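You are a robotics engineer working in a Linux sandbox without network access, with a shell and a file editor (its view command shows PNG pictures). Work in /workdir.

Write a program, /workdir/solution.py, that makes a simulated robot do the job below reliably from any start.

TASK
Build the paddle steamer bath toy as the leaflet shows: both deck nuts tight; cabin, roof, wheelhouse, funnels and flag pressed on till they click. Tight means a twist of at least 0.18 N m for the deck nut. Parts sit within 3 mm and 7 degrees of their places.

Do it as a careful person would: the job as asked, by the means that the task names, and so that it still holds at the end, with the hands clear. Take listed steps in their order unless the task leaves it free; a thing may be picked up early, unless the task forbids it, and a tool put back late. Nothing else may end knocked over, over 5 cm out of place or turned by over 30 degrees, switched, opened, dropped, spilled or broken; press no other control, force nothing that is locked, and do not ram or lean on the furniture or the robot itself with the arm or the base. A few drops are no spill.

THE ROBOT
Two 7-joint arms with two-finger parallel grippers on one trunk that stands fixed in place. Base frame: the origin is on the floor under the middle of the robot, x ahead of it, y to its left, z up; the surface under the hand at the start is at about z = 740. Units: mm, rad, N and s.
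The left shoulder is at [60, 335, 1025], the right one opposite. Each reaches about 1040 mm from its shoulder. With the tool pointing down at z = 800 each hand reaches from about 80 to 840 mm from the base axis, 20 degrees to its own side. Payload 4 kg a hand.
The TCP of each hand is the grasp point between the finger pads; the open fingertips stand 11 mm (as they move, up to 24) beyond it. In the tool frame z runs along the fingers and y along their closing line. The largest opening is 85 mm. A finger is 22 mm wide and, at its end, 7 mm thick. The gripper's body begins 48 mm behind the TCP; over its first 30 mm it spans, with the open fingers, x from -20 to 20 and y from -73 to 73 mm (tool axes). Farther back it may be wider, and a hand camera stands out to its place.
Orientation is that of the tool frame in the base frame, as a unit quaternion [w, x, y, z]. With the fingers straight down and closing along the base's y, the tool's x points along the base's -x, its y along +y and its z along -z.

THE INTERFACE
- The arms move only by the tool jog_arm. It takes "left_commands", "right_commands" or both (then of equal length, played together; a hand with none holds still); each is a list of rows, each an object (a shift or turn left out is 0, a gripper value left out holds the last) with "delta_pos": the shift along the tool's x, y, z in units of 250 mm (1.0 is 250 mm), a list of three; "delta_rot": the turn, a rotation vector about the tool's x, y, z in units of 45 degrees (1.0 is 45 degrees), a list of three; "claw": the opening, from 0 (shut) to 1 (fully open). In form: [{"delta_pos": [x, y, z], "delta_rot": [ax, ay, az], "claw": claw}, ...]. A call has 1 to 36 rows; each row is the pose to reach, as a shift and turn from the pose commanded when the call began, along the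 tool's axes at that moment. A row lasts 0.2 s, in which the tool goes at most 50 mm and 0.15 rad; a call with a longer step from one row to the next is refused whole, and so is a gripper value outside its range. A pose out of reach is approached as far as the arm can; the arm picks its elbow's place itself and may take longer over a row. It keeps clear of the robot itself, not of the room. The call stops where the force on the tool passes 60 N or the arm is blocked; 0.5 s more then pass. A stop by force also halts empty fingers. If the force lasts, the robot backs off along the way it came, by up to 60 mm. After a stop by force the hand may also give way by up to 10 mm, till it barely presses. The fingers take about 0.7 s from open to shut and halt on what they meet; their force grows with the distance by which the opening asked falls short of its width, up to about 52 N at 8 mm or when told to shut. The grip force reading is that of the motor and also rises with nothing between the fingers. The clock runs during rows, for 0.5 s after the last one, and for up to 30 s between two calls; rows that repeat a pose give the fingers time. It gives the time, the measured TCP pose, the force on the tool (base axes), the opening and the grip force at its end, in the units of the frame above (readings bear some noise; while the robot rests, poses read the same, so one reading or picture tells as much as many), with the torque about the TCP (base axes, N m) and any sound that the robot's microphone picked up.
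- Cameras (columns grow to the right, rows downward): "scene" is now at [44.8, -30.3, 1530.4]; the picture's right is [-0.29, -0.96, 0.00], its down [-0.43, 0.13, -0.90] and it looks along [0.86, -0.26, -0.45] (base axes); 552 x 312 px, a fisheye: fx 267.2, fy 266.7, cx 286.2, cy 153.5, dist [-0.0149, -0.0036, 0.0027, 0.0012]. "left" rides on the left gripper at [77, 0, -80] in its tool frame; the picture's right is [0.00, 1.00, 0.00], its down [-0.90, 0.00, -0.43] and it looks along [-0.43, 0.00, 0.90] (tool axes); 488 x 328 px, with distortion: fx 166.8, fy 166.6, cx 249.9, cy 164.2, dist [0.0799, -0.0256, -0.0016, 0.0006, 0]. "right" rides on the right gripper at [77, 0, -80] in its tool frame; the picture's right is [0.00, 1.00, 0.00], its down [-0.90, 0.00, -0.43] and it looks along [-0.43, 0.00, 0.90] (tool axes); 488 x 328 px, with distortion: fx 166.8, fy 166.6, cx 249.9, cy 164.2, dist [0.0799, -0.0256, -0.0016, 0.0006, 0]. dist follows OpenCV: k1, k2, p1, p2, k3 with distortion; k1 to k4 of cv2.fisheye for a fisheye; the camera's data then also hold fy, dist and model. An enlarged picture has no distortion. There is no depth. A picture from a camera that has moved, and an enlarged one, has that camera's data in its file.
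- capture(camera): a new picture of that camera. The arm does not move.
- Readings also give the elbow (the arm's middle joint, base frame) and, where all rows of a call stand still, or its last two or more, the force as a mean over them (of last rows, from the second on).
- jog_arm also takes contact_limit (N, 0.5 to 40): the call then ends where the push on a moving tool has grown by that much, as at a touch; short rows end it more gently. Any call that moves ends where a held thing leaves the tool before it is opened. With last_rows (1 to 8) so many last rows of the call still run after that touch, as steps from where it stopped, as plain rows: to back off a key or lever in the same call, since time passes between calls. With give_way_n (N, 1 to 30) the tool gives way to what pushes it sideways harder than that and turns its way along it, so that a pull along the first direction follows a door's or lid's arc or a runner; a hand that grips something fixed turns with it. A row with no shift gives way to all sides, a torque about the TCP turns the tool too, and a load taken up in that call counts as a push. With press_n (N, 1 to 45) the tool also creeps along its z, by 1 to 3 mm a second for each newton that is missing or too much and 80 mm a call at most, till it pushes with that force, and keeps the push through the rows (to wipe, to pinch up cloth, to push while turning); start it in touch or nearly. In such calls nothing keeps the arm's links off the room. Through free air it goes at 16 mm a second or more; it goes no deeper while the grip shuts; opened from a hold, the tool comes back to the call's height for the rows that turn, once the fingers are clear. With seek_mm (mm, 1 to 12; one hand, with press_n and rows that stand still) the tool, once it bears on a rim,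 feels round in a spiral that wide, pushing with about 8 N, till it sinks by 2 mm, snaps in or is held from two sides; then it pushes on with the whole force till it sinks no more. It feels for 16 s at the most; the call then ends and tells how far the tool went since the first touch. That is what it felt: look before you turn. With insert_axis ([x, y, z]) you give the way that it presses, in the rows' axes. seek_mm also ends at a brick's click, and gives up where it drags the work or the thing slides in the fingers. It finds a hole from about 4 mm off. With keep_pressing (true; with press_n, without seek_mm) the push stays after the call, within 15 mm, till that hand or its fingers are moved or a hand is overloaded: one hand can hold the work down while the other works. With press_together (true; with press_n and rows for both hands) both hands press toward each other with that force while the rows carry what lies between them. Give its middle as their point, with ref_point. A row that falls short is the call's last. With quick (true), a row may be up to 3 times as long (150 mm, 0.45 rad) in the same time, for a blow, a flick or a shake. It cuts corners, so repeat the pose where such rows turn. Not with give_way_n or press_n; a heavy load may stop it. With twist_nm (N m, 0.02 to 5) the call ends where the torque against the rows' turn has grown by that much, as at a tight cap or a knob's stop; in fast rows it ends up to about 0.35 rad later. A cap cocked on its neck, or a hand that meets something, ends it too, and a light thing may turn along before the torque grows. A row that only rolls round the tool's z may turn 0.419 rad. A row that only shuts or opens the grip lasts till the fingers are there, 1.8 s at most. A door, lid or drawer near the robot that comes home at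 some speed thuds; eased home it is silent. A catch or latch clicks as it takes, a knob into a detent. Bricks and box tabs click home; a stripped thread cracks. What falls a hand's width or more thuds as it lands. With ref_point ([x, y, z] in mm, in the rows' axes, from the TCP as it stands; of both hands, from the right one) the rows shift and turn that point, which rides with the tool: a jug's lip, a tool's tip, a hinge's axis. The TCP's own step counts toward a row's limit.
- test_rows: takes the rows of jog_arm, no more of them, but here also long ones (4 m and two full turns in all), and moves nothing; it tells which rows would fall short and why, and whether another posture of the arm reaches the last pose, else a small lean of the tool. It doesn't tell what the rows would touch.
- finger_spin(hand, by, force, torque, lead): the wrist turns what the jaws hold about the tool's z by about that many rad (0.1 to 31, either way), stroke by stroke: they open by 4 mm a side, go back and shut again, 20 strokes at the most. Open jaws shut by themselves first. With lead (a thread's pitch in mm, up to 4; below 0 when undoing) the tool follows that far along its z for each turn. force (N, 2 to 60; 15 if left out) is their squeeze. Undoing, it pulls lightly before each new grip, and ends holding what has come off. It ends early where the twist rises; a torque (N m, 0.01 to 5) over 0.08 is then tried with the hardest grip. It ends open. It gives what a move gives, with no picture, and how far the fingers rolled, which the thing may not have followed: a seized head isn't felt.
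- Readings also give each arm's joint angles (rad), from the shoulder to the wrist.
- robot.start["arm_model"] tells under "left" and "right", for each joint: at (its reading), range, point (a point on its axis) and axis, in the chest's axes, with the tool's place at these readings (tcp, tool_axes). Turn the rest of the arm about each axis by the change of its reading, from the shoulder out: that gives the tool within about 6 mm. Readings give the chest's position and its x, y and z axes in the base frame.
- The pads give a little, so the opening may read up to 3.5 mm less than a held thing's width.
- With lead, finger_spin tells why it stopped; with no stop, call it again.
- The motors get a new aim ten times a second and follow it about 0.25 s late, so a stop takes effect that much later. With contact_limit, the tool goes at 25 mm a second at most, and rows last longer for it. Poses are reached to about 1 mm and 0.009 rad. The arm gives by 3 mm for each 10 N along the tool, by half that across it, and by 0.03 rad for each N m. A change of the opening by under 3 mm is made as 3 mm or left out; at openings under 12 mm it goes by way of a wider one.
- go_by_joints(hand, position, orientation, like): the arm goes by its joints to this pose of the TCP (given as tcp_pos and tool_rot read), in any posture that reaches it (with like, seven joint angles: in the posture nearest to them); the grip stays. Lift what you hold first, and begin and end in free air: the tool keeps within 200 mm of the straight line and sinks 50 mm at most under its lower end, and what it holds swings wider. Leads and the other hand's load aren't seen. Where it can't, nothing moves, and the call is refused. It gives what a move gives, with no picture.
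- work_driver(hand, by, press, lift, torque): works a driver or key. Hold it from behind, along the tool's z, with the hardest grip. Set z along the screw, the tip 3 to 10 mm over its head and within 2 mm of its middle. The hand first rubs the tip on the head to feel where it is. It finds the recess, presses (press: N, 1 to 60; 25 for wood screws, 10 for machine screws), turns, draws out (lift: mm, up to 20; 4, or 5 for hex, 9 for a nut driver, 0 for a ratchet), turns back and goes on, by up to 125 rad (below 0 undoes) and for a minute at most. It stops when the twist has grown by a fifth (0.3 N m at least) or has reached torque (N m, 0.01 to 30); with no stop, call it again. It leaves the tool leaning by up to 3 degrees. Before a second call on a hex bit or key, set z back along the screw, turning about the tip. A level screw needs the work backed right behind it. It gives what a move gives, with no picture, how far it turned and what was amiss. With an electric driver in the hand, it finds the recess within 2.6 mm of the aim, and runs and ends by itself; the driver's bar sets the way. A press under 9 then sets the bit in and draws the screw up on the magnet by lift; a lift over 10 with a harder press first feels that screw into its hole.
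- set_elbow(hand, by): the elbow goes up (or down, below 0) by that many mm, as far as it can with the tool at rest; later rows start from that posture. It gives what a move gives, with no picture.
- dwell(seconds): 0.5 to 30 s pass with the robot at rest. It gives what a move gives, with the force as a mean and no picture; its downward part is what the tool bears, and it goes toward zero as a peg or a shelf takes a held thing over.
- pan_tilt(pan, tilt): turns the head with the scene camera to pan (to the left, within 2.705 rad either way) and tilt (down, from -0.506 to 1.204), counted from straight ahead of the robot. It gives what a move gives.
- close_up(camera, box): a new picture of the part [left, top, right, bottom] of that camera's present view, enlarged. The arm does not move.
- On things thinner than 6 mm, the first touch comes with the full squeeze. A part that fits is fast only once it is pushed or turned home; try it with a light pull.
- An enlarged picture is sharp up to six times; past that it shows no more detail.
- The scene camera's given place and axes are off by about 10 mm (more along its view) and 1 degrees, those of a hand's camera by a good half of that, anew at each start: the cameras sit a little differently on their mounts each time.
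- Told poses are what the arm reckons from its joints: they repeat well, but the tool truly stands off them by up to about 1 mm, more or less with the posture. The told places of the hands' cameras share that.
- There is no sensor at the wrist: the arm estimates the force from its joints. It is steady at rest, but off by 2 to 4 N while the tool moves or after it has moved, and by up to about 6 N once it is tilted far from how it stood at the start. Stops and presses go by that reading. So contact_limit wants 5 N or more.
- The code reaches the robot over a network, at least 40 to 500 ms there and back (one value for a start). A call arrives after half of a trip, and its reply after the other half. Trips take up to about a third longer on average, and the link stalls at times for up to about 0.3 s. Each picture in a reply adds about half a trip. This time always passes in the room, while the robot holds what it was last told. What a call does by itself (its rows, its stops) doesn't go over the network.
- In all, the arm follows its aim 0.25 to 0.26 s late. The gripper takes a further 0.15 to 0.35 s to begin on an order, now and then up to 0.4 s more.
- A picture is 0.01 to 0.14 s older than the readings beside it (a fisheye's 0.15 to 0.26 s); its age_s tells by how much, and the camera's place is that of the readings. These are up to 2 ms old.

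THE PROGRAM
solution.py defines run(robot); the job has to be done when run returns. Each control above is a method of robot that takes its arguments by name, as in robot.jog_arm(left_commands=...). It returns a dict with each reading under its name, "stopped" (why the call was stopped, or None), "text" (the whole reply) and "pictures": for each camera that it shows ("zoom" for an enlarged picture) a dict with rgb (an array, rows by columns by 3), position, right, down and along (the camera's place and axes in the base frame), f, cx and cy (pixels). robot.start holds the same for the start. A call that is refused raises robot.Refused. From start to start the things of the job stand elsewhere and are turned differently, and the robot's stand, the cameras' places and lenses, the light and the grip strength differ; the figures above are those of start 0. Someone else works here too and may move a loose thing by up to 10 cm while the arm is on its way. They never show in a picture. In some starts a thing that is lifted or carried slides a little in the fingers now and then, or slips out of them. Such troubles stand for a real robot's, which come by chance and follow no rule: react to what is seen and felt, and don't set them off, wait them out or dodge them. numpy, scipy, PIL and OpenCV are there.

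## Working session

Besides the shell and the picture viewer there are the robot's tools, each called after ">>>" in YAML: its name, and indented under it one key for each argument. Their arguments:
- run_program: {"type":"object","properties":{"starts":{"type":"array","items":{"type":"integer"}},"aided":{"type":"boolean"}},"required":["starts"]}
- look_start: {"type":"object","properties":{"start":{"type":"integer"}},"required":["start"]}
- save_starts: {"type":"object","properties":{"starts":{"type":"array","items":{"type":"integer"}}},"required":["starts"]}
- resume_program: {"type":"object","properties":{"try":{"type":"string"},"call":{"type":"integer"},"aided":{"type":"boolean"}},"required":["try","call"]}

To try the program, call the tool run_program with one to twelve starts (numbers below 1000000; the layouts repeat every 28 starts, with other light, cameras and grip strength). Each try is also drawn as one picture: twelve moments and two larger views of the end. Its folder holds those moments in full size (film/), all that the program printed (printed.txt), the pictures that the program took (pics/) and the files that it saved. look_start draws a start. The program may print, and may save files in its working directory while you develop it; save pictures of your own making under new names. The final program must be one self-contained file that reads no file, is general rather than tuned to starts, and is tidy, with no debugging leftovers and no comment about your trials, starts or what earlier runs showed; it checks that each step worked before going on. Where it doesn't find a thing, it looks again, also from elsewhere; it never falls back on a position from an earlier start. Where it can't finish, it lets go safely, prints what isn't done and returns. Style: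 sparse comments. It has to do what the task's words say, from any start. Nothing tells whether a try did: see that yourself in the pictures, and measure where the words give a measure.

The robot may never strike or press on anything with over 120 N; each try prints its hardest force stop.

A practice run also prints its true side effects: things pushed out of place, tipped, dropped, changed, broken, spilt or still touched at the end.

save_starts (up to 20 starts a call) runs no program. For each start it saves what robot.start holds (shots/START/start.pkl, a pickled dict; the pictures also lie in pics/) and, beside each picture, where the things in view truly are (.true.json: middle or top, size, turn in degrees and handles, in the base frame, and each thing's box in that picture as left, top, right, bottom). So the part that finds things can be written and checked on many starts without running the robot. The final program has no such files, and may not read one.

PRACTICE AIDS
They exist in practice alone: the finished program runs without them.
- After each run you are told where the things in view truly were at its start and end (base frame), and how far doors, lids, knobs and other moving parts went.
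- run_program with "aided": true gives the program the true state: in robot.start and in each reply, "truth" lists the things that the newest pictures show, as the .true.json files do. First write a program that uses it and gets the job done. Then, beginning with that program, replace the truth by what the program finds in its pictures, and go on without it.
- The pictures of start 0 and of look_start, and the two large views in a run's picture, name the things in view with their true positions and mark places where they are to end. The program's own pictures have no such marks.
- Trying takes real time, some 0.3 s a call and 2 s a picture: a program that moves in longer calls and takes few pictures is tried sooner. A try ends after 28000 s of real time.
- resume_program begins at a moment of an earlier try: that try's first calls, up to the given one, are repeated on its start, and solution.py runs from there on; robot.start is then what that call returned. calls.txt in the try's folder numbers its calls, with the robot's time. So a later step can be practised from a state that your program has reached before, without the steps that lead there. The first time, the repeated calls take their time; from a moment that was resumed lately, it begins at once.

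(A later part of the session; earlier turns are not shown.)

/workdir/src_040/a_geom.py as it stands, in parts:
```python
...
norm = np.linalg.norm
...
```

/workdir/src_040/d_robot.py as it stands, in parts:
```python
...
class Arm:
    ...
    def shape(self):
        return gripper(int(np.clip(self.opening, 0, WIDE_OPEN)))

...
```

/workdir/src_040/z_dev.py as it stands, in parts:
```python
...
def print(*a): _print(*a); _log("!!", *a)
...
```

View /workdir/runs/040_start406/film.png

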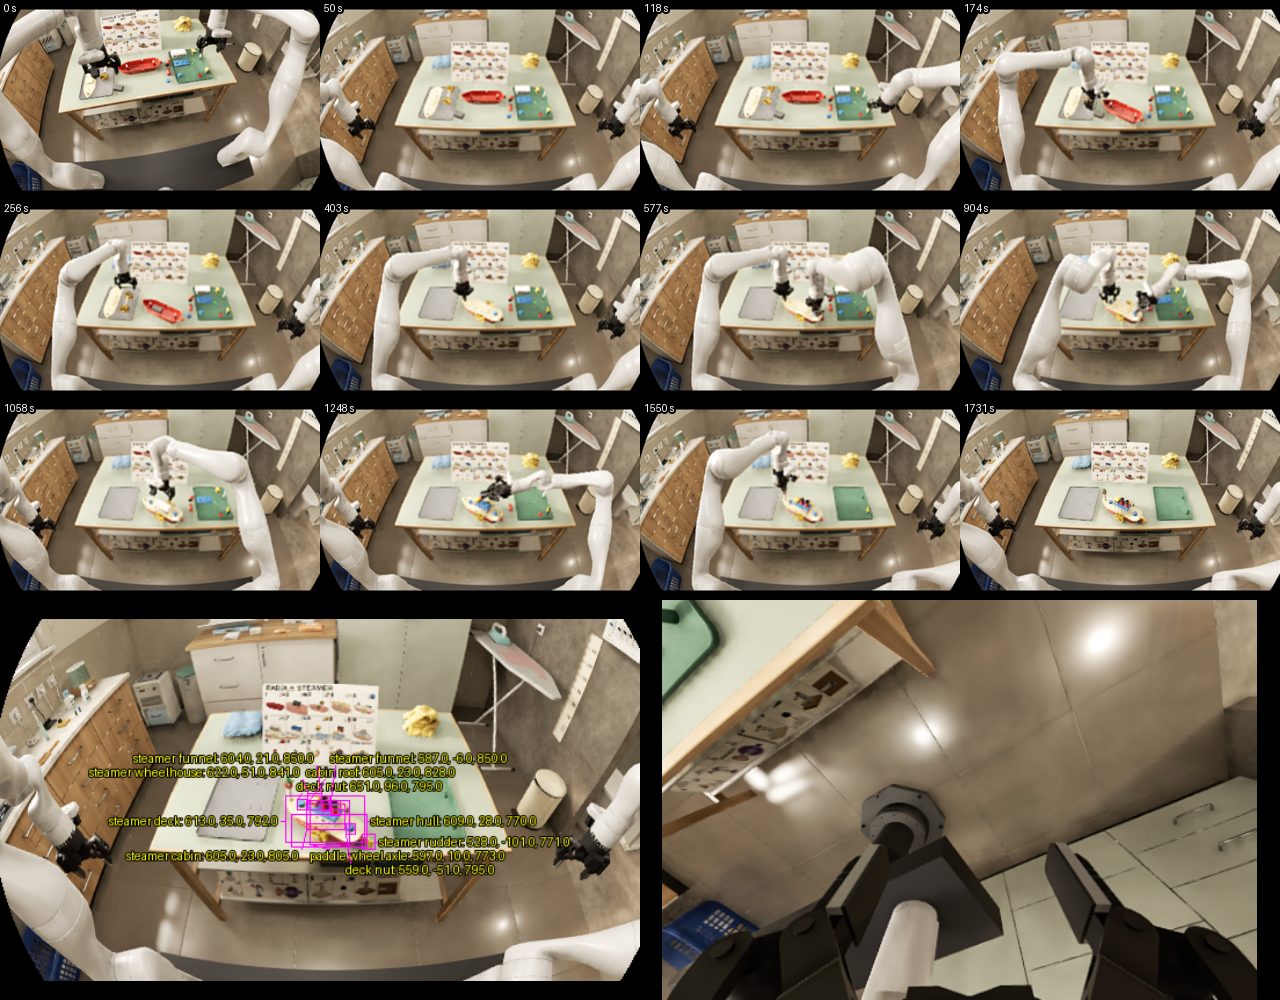

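```bash
cd /workdir && cat > chk.py <<'E'
"""usage: chk.py < text with 'truly, at the end' lines: offsets of every part from its place in the hull's frame"""
import sys,re,numpy as np
PL={'ballast block':([-23],758,180),'paddle wheel axle':([30],773,180),'steamer deck':([0],792,360),'steamer mast':([-111],836,0),'lookout basket':([-111],854,0),
'steamer rudder':([161],771,360),'deck nut':([-72,102],795,0),'steamer cabin':([15],805,180),'cabin roof':([15],828,360),'steamer wheelhouse':([-19],841,180),'steamer funnel':([17,49],850,0),'mast flag':([-101],880,360)}
for line in sys.stdin:
    if 'middle' not in line: continue
    it=[(n.strip(),np.array(eval(p)),float(a)) for n,p,a in re.findall(r'([a-z ]+) middle (\[.*?\]), turned (\S+) degrees',line)]
    h=[i for i in it if i[0]=='steamer hull'][0]
    P=[(n,p,a) for n,p,a in it if n in PL]
    best=None
    for yaw in h[2]+np.linspace(-.5,.5,11):
        u=np.array([np.cos(np.radians(yaw)),np.sin(np.radians(yaw))]); o=h[1][:2]-8*u
        e=[(min(np.linalg.norm(np.r_[p[:2]-o-x*u,p[2]-PL[n][1]]) for x in PL[n][0]),abs((a-yaw+PL[n][2]/2)%PL[n][2]-PL[n][2]/2) if PL[n][2] else 0,n) for n,p,a in P]
        s=sum(x[0]**2 for x in e)
        if best is None or s<best[0]: best=(s,e)
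    e=best[1]; m=max(e); t=max(e,key=lambda x:x[1])
    print(line[:4],len(P),'parts; worst %.1f mm (%s), %.1f deg (%s)'%(m[0],m[2],t[1],t[2]))
E
python3 chk.py <<'E'
400 : steamer hull middle [646.0, 22.0, 770.0], turned -90.0 degrees; ballast block middle [646.0, 53.0, 758.0], turned 89.0 degrees; paddle wheel axle middle [646.0, 0.0, 773.0], turned -91.0 degrees; steamer deck middle [646.0, 30.0, 792.0], turned -91.0 degrees; steamer mast middle [648.0, 142.0, 836.0], turned -88.0 degrees; lookout basket middle [649.0, 141.0, 854.0], turned 90.0 degrees; steamer rudder middle [645.0, -131.0, 771.0], turned -90.0 degrees; deck nut middle [647.0, 102.0, 795.0], turned 112.0 degrees; deck nut middle [646.0, -72.0, 795.0], turned 113.0 degrees; steamer cabin middle [646.0, 15.0, 805.0], turned 89.0 degrees; cabin roof middle [646.0, 15.0, 828.0], turned -91.0 degrees; steamer wheelhouse middle [647.0, 48.0, 841.0], turned -91.0 degrees; steamer funnel middle [646.0, -19.0, 850.0], turned 177.0 degrees; steamer funnel middle [646.0, 13.0, 850.0], turned 179.0 degrees; mast flag middle [648.0, 132.0, 880.0], turned -91.0 degrees
402 : steamer hull middle [605.0, -3.0, 770.0], turned -106.0 degrees; ballast block middle [614.0, 26.0, 758.0], turned 74.0 degrees; paddle wheel axle middle [600.0, -25.0, 773.0], turned -107.0 degrees; steamer deck middle [607.0, 5.0, 792.0], turned -106.0 degrees; steamer mast middle [638.0, 112.0, 836.0], turned -137.0 degrees; lookout basket middle [639.0, 112.0, 854.0], turned -49.0 degrees; steamer rudder middle [561.0, -149.0, 771.0], turned -108.0 degrees; deck nut middle [627.0, 73.0, 795.0], turned -131.0 degrees; deck nut middle [578.0, -94.0, 795.0], turned 40.0 degrees; steamer cabin middle [603.0, -10.0, 805.0], turned -106.0 degrees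; cabin roof middle [603.0, -10.0, 828.0], turned -106.0 degrees; steamer wheelhouse middle [612.0, 22.0, 841.0], turned -106.0 degrees; steamer funnel middle [594.0, -42.0, 850.0], turned -179.0 degrees; steamer funnel middle [602.0, -12.0, 850.0], turned -83.0 degrees; mast flag middle [635.0, 103.0, 880.0], turned -106.0 degrees
403 : steamer hull middle [629.0, -8.0, 770.0], turned -77.0 degrees; ballast block middle [622.0, 22.0, 758.0], turned 103.0 degrees; paddle wheel axle middle [634.0, -30.0, 773.0], turned -77.0 degrees; steamer deck middle [628.0, 0.0, 792.0], turned -77.0 degrees; steamer mast middle [601.0, 109.0, 836.0], turned 25.0 degrees; lookout basket middle [601.0, 109.0, 854.0], turned 159.0 degrees; steamer rudder middle [664.0, -156.0, 771.0], turned -78.0 degrees; deck nut middle [610.0, 70.0, 795.0], turned -105.0 degrees; deck nut middle [650.0, -99.0, 795.0], turned 44.0 degrees; steamer cabin middle [631.0, -15.0, 805.0], turned 103.0 degrees; cabin roof middle [631.0, -15.0, 828.0], turned -77.0 degrees; steamer wheelhouse middle [623.0, 17.0, 841.0], turned 103.0 degrees; steamer funnel middle [639.0, -48.0, 850.0], turned 177.0 degrees; steamer funnel middle [631.0, -17.0, 850.0], turned 0.0 degrees; mast flag middle [604.0, 99.0, 880.0], turned -76.0 degrees
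406 : steamer hull middle [609.0, 28.0, 770.0], turned -122.0 degrees; ballast block middle [625.0, 55.0, 758.0], turned 58.0 degrees; paddle wheel axle middle [597.0, 10.0, 773.0], turned -122.0 degrees; steamer deck middle [613.0, 35.0, 792.0], turned -122.0 degrees; steamer mast middle [672.0, 130.0, 836.0], turned -5.0 degrees; lookout basket middle [672.0, 130.0, 854.0], turned -155.0 degrees; steamer rudder middle [528.0, -101.0, 771.0], turned -122.0 degrees; deck nut middle [559.0, -51.0, 795.0], turned 11.0 degrees; deck nut middle [651.0, 96.0, 795.0], turned 176.0 degrees; steamer cabin middle [605.0, 23.0, 805.0], turned -122.0 degrees; cabin roof middle [605.0, 23.0, 828.0], turned -122.0 degrees; steamer wheelhouse middle [622.0, 51.0, 841.0], turned -122.0 degrees; steamer funnel middle [587.0, -6.0, 850.0], turned -166.0 degrees; steamer funnel middle [604.0, 21.0, 850.0], turned 178.0 degrees; mast flag middle [667.0, 122.0, 880.0], turned -121.0 degrees
401 : steamer hull middle [598.0, -36.0, 770.0], turned -92.0 degrees; ballast block middle [600.0, -5.0, 758.0], turned 88.0 degrees; paddle wheel axle middle [598.0, -59.0, 773.0], turned -92.0 degrees; steamer deck middle [599.0, -28.0, 792.0], turned -92.0 degrees; steamer mast middle [603.0, 84.0, 836.0], turned -67.0 degrees; lookout basket middle [603.0, 83.0, 854.0], turned 34.0 degrees; steamer rudder middle [594.0, -188.0, 771.0], turned -92.0 degrees; deck nut middle [601.0, 44.0, 795.0], turned -15.0 degrees; deck nut middle [596.0, -130.0, 795.0], turned -154.0 degrees; steamer cabin middle [599.0, -43.0, 805.0], turned 88.0 degrees; cabin roof middle [599.0, -43.0, 828.0], turned -92.0 degrees; steamer wheelhouse middle [600.0, -10.0, 841.0], turned -92.0 degrees; steamer funnel middle [599.0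, -45.0, 850.0], turned 179.0 degrees; steamer funnel middle [598.0, -77.0, 850.0], turned -167.0 degrees; mast flag middle [603.0, 74.0, 880.0], turned -91.0 degrees
404 : steamer hull middle [608.0, 52.0, 770.0], turned -123.0 degrees; ballast block middle [624.0, 78.0, 758.0], turned 57.0 degrees; paddle wheel axle middle [596.0, 33.0, 773.0], turned 58.0 degrees; steamer deck middle [612.0, 58.0, 792.0], turned -123.0 degrees; steamer mast middle [673.0, 153.0, 836.0], turned -129.0 degrees; lookout basket middle [672.0, 153.0, 854.0], turned 95.0 degrees; steamer rudder middle [525.0, -76.0, 771.0], turned -122.0 degrees; deck nut middle [651.0, 119.0, 795.0], turned -95.0 degrees; deck nut middle [557.0, -27.0, 795.0], turned -146.0 degrees; steamer cabin middle [604.0, 46.0, 805.0], turned -123.0 degrees; cabin roof middle [604.0, 46.0, 828.0], turned -123.0 degrees; steamer wheelhouse middle [622.0, 73.0, 841.0], turned -122.0 degrees; steamer funnel middle [603.0, 44.0, 850.0], turned 127.0 degrees; steamer funnel middle [586.0, 17.0, 850.0], turned -168.0 degrees; mast flag middle [667.0, 144.0, 880.0], turned -123.0 degrees
405 : steamer hull middle [630.0, -76.0, 770.0], turned -76.0 degrees; ballast block middle [623.0, -46.0, 758.0], turned -77.0 degrees; paddle wheel axle middle [635.0, -97.0, 773.0], turned -76.0 degrees; steamer deck middle [628.0, -69.0, 792.0], turned -77.0 degrees; steamer mast middle [603.0, 41.0, 836.0], turned 49.0 degrees; lookout basket middle [602.0, 41.0, 854.0], turned 54.0 degrees; steamer rudder middle [666.0, -224.0, 771.0], turned -75.0 degrees; deck nut middle [652.0, -167.0, 795.0], turned 139.0 degrees; deck nut middle [611.0, 2.0, 795.0], turned 147.0 degrees; steamer cabin middle [632.0, -83.0, 805.0], turned -77.0 degrees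; cabin roof middle [632.0, -83.0, 828.0], turned -77.0 degrees; steamer wheelhouse middle [624.0, -51.0, 841.0], turned 103.0 degrees; steamer funnel middle [639.0, -116.0, 850.0], turned 178.0 degrees; steamer funnel middle [632.0, -85.0, 850.0], turned 102.0 degrees; mast flag middle [605.0, 31.0, 880.0], turned -77.0 degrees
407 : steamer hull middle [610.0, 89.0, 770.0], turned -123.0 degrees; ballast block middle [627.0, 115.0, 758.0], turned -123.0 degrees; paddle wheel axle middle [599.0, 70.0, 773.0], turned -122.0 degrees; steamer deck middle [615.0, 95.0, 792.0], turned -123.0 degrees; steamer mast middle [675.0, 190.0, 836.0], turned -4.0 degrees; lookout basket middle [675.0, 190.0, 854.0], turned -136.0 degrees; steamer rudder middle [528.0, -39.0, 771.0], turned -122.0 degrees; deck nut middle [653.0, 157.0, 795.0], turned 132.0 degrees; deck nut middle [559.0, 10.0, 795.0], turned -60.0 degrees; steamer cabin middle [607.0, 83.0, 805.0], turned -122.0 degrees; cabin roof middle [607.0, 83.0, 828.0], turned -122.0 degrees; steamer wheelhouse middle [624.0, 111.0, 841.0], turned 58.0 degrees; steamer funnel middle [606.0, 81.0, 850.0], turned 163.0 degrees; steamer funnel middle [588.0, 54.0, 850.0], turned -152.0 degrees; mast flag middle [670.0, 182.0, 880.0], turned -123.0 degrees
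E
ls runs/040_start402/pics | wc -l; ls runs/040_start402/pics | head -8; for s in 402 406; do echo $s; awk 'NR>1{d=$2-t; if(d>14 && $4!="finger_spin") print $0, d} {t=$2}' runs/040_start$s/calls.txt; grep -n go_by runs/040_start$s/calls.txt | tr '\n' ';'; done
```

```text
400  14 parts; worst 2.0 mm (lookout basket), 0.5 deg (ballast block)
402  14 parts; worst 1.5 mm (mast flag), 1.7 deg (steamer rudder)
403  14 parts; worst 1.3 mm (steamer mast), 1.3 deg (steamer rudder)
406  14 parts; worst 1.5 mm (mast flag), 0.9 deg (mast flag)
401  14 parts; worst 1.6 mm (steamer rudder), 1.0 deg (mast flag)
404  14 parts; worst 1.8 mm (steamer wheelhouse), 0.7 deg (steamer wheelhouse)
405  14 parts; worst 1.5 mm (steamer mast), 1.5 deg (steamer rudder)
407  14 parts; worst 1.7 mm (mast flag), 0.7 deg (paddle wheel axle)
534
000_left.json
000_left.png
000_right.json
000_right.png
000_scene.json
000_scene.png
006_zoom.json
006_zoom.png
402
34 108.4 s close_up 15.6
141 302.2 s test_rows 17.2
2:2 8.8 s go_by_joints;3:3 16.5 s go_by_joints;406
34 97.8 s close_up 18
86 201.9 s test_rows 14.5
2:2 8.8 s go_by_joints;3:3 16.7 s go_by_joints;
```

```bash
cd /workdir && sed -n 125,175p runs/040_start402/calls.txt | tr '\n' ';'; echo; sed -n 70,125p runs/040_start406/calls.txt | tr '\n' ';'; ls runs/040_start402/pics | grep png | sed -n 40,70p | tr '\n' ' '; echo;  ls runs/040_start406/pics | grep png | sed -n 20,50p | tr '\n' ' '
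```

```text
125 257.6 s jog_arm;126 258.9 s jog_arm;127 262.9 s jog_arm;128 263.2 s close_up;129 265.7 s jog_arm;130 267.4 s jog_arm;131 268.6 s jog_arm;132 270.1 s jog_arm;133 272.3 s jog_arm;134 274.3 s jog_arm;135 274.6 s test_rows;136 278.7 s jog_arm;137 279.0 s close_up;138 279.4 s test_rows;139 284.8 s jog_arm;140 285.0 s close_up;141 302.2 s test_rows;142 306.6 s jog_arm;143 306.8 s close_up;144 309.3 s jog_arm;145 310.6 s jog_arm;146 314.6 s jog_arm;147 314.8 s close_up;148 317.1 s jog_arm;149 319.3 s jog_arm;150 319.6 s test_rows;151 325.5 s jog_arm;152 325.8 s close_up;153 329.5 s jog_arm;154 329.8 s close_up;155 330.3 s close_up;156 332.8 s jog_arm;157 333.1 s close_up;158 333.6 s close_up;159 336.1 s jog_arm;160 336.4 s close_up;161 336.8 s close_up;162 339.4 s jog_arm;163 339.6 s close_up;164 340.1 s close_up;165 342.7 s jog_arm;166 342.9 s close_up;167 343.4 s close_up;168 345.9 s jog_arm;169 346.2 s close_up;170 346.7 s close_up;171 349.8 s jog_arm;172 351.8 s jog_arm;173 353.9 s jog_arm;174 355.5 s jog_arm;175 355.8 s close_up;
70 159.2 s jog_arm;71 160.4 s jog_arm;72 164.3 s jog_arm;73 164.4 s close_up;74 166.1 s jog_arm;75 167.7 s jog_arm;76 168.7 s jog_arm;77 170.1 s jog_arm;78 172.1 s jog_arm;79 174.2 s jog_arm;80 174.3 s test_rows;81 181.7 s jog_arm;82 181.8 s close_up;83 182.1 s test_rows;84 187.3 s jog_arm;85 187.4 s close_up;86 201.9 s test_rows;87 205.7 s jog_arm;88 205.8 s close_up;89 208.3 s jog_arm;90 209.5 s jog_arm;91 213.3 s jog_arm;92 213.4 s close_up;93 215.0 s jog_arm;94 217.0 s jog_arm;95 217.1 s test_rows;96 221.1 s jog_arm;97 221.2 s close_up;98 222.5 s jog_arm;99 222.6 s close_up;100 222.8 s close_up;101 225.5 s jog_arm;102 225.6 s close_up;103 225.9 s close_up;104 228.2 s jog_arm;105 228.3 s close_up;106 228.6 s close_up;107 230.9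 s jog_arm;108 231.0 s close_up;109 231.3 s close_up;110 233.6 s jog_arm;111 233.7 s close_up;112 233.9 s close_up;113 235.9 s jog_arm;114 237.6 s jog_arm;115 243.1 s jog_arm;116 244.5 s jog_arm;117 246.6 s jog_arm;118 248.4 s jog_arm;119 248.5 s close_up;120 248.7 s close_up;121 248.9 s close_up;122 250.1 s test_rows;123 256.1 s jog_arm;124 256.2 s close_up;125 257.3 s close_up;112_zoom.png 113_zoom.png 114_zoom.png 117_zoom.png 122_zoom.png 128_zoom.png 130_zoom.png 131_zoom.png 133_zoom.png 135_zoom.png 137_zoom.png 138_zoom.png 145_zoom.png 146_zoom.png 147_zoom.png 150_zoom.png 155_zoom.png 165_zoom.png 168_zoom.png 172_zoom.png 176_zoom.png 182_zoom.png 184_zoom.png 185_zoom.png 187_zoom.png 188_zoom.png 191_zoom.png 192_zoom.png 194_zoom.png 195_zoom.png 197_zoom.png 
047_zoom.png 051_zoom.png 052_zoom.png 058_zoom.png 059_zoom.png 066_zoom.png 071_zoom.png 076_zoom.png 084_zoom.png 087_zoom.png 092_zoom.png 102_zoom.png 106_zoom.png 110_zoom.png 115_zoom.png 120_zoom.png 122_zoom.png 123_zoom.png 126_zoom.png 127_zoom.png 129_zoom.png 130_zoom.png 132_zoom.png 133_zoom.png 135_zoom.png 136_zoom.png 144_zoom.png 145_zoom.png 146_zoom.png 150_zoom.png 151_zoom.png 
```

```bash
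cd /workdir && for s in 402 406; do echo $s; awk 'NR>1{d=$2-t; if(d>8.5 && $4!="finger_spin") printf "%s:%s(%.0f) ", $1,$4, d} {t=$2}' runs/040_start$s/calls.txt; echo; done
cat > sheet.py <<'E'
import sys,glob,cv2,numpy as np
d=sys.argv[1]; a,b,st=map(int,sys.argv[2:5]); C=int(sys.argv[5]) if len(sys.argv)>5 else 8
fs=sorted(glob.glob(d+'/pics/*_zoom.png'),key=lambda f:int(f.split('/')[-1].split('_')[0]))
fs=[f for f in fs if a<=int(f.split('/')[-1].split('_')[0])<=b][::st]
w=1600//C; h=w*2//3; ims=[]
for f in fs:
    im=cv2.resize(cv2.imread(f),(w,h),interpolation=cv2.INTER_AREA); cv2.putText(im,f.split('/')[-1][:4].strip('_'),(3,14),0,.5,(0,255,255),1); ims.append(im)
while len(ims)%C: ims.append(np.zeros_like(ims[0]))
cv2.imwrite('pics/m.png',np.vstack([np.hstack(ims[i:i+C]) for i in range(0,len(ims),C)])); print(len(fs))
E
python3 sheet.py runs/040_start406 0 2000 4 9
```

```text
402
34:close_up(16) 141:test_rows(17) 
406
34:close_up(18) 86:test_rows(14) 
75
```

View /workdir/pics/m.png

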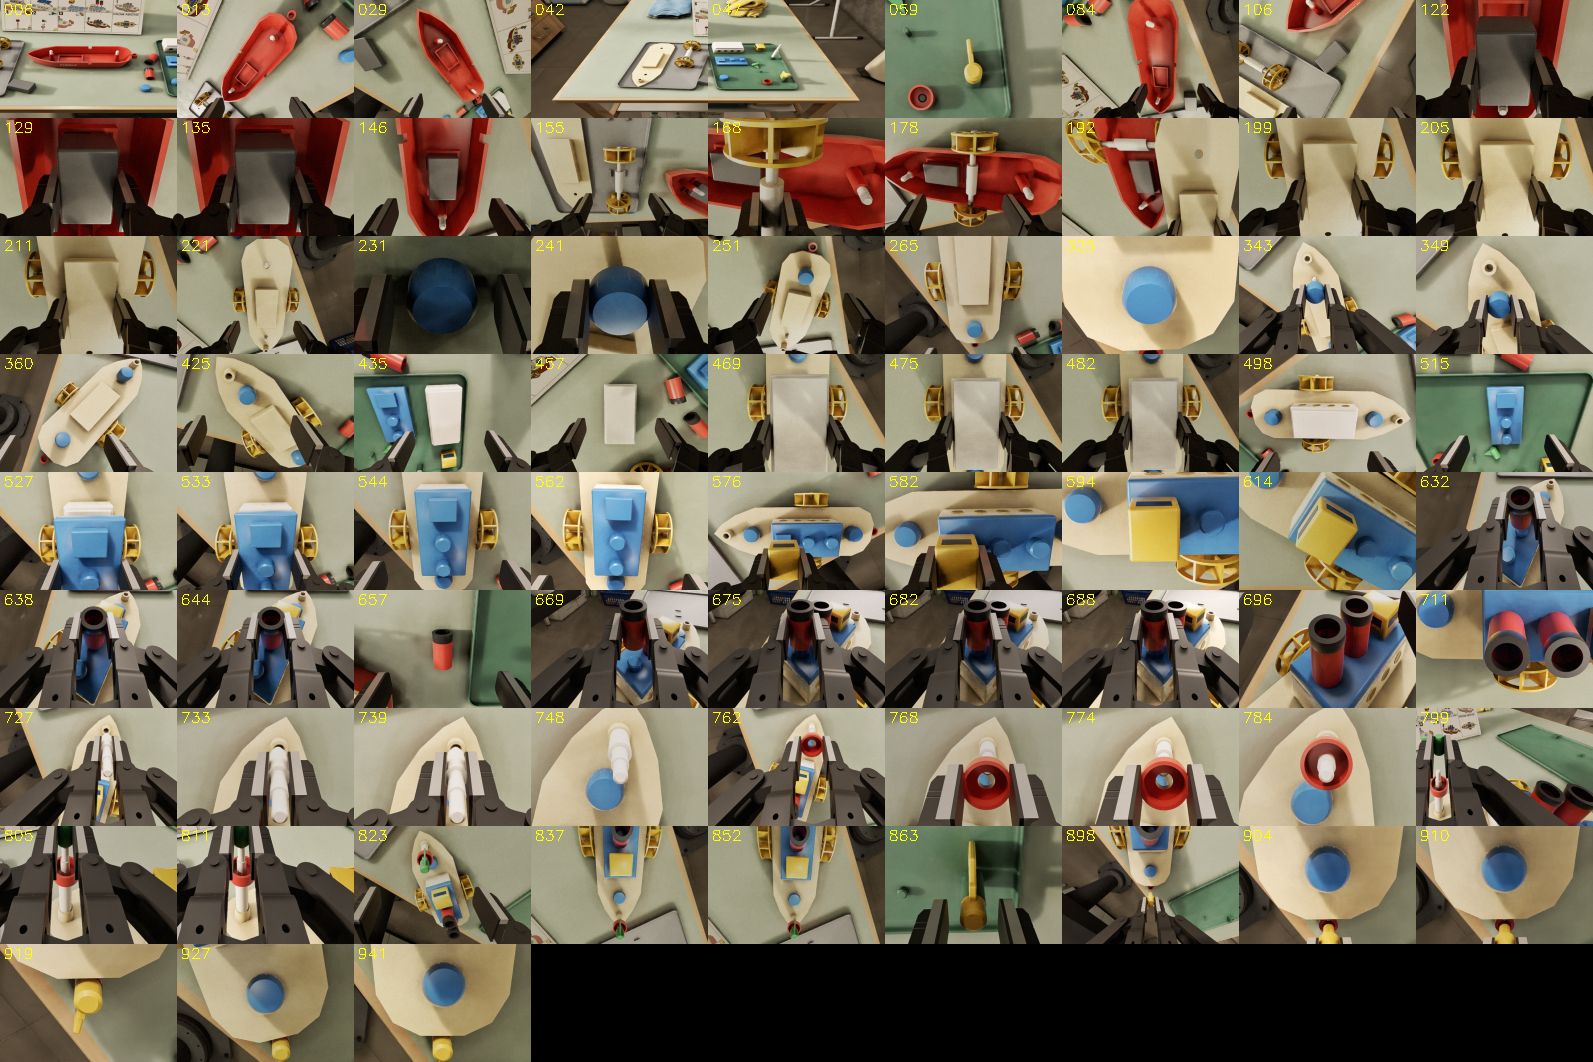

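```bash
cd /workdir && python3 sheet.py runs/040_start406 60 126 1 7 && cp pics/m.png pics/m1.png && python3 sheet.py runs/040_start402 40 146 1 7 && python3 -c "
import cv2,numpy as np
a,b=cv2.imread('pics/m1.png'),cv2.imread('pics/m.png'); cv2.imwrite('pics/m.png',np.vstack([a,np.full((8,a.shape[1],3),255,np.uint8),b]))"; sed -n 38,70p runs/040_start406/calls.txt | tr '\n' ';'
```

```text
14
39
38 105.2 s jog_arm;39 105.3 s close_up;40 106.2 s close_up;41 107.2 s test_rows;42 111.4 s jog_arm;43 111.6 s test_rows;44 115.2 s jog_arm;45 115.3 s close_up;46 116.1 s close_up;47 117.8 s test_rows;48 121.4 s jog_arm;49 121.6 s test_rows;50 128.0 s jog_arm;51 128.1 s close_up;52 130.1 s jog_arm;53 131.4 s jog_arm;54 135.3 s jog_arm;55 135.4 s close_up;56 137.2 s jog_arm;57 139.2 s jog_arm;58 139.3 s test_rows;59 142.3 s jog_arm;60 142.4 s close_up;61 144.1 s jog_arm;62 147.4 s jog_arm;63 149.0 s jog_arm;64 151.0 s jog_arm;65 153.0 s jog_arm;66 153.2 s close_up;67 153.8 s test_rows;68 156.2 s jog_arm;69 156.3 s close_up;70 159.2 s jog_arm;
```

View /workdir/pics/m.png

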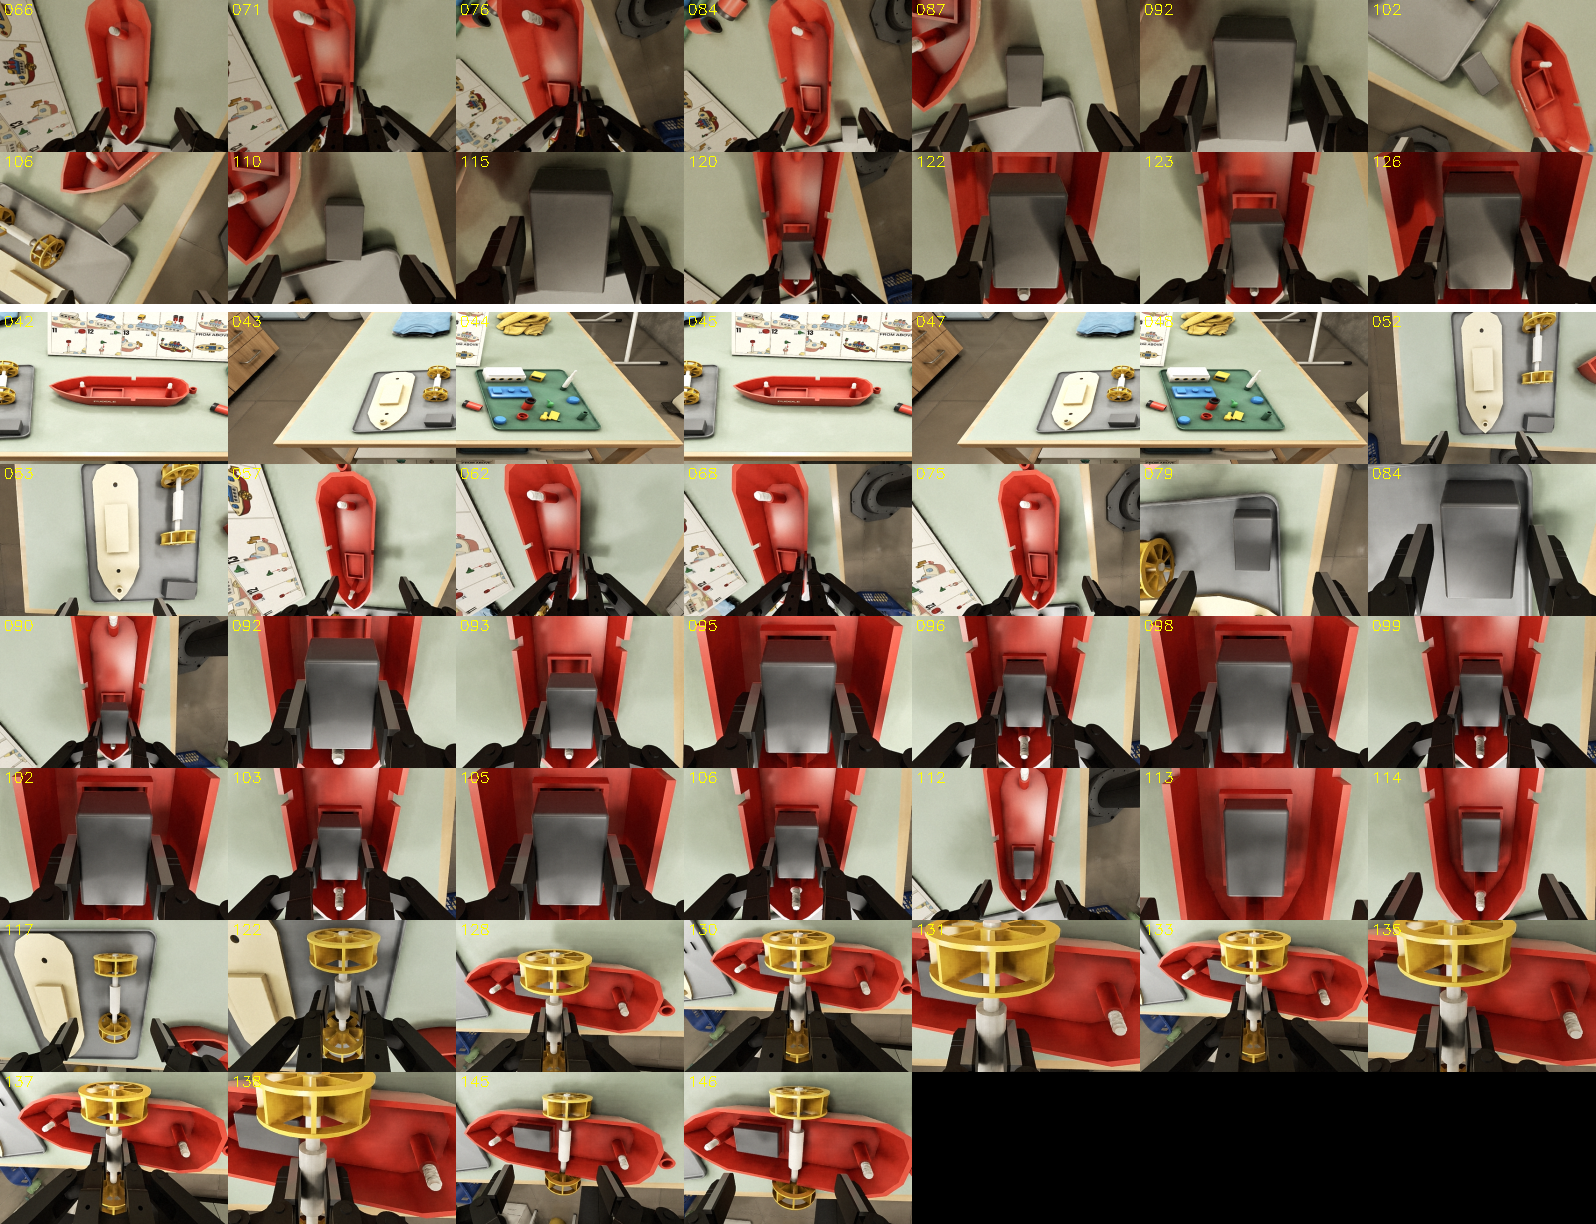

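```bash
cd /workdir && awk 'NR>1{d=$2-t; if(d>3 && $4=="test_rows") printf "%s:%s(%.0f) ", $1,$4, d} {t=$2}' runs/040_start402/calls.txt; python3 sheet.py runs/040_start402 147 900 3 9
```

```text
7:test_rows(3) 11:test_rows(3) 14:test_rows(4) 17:test_rows(4) 23:test_rows(4) 29:test_rows(3) 37:test_rows(3) 141:test_rows(17) 390:test_rows(3) 72
```

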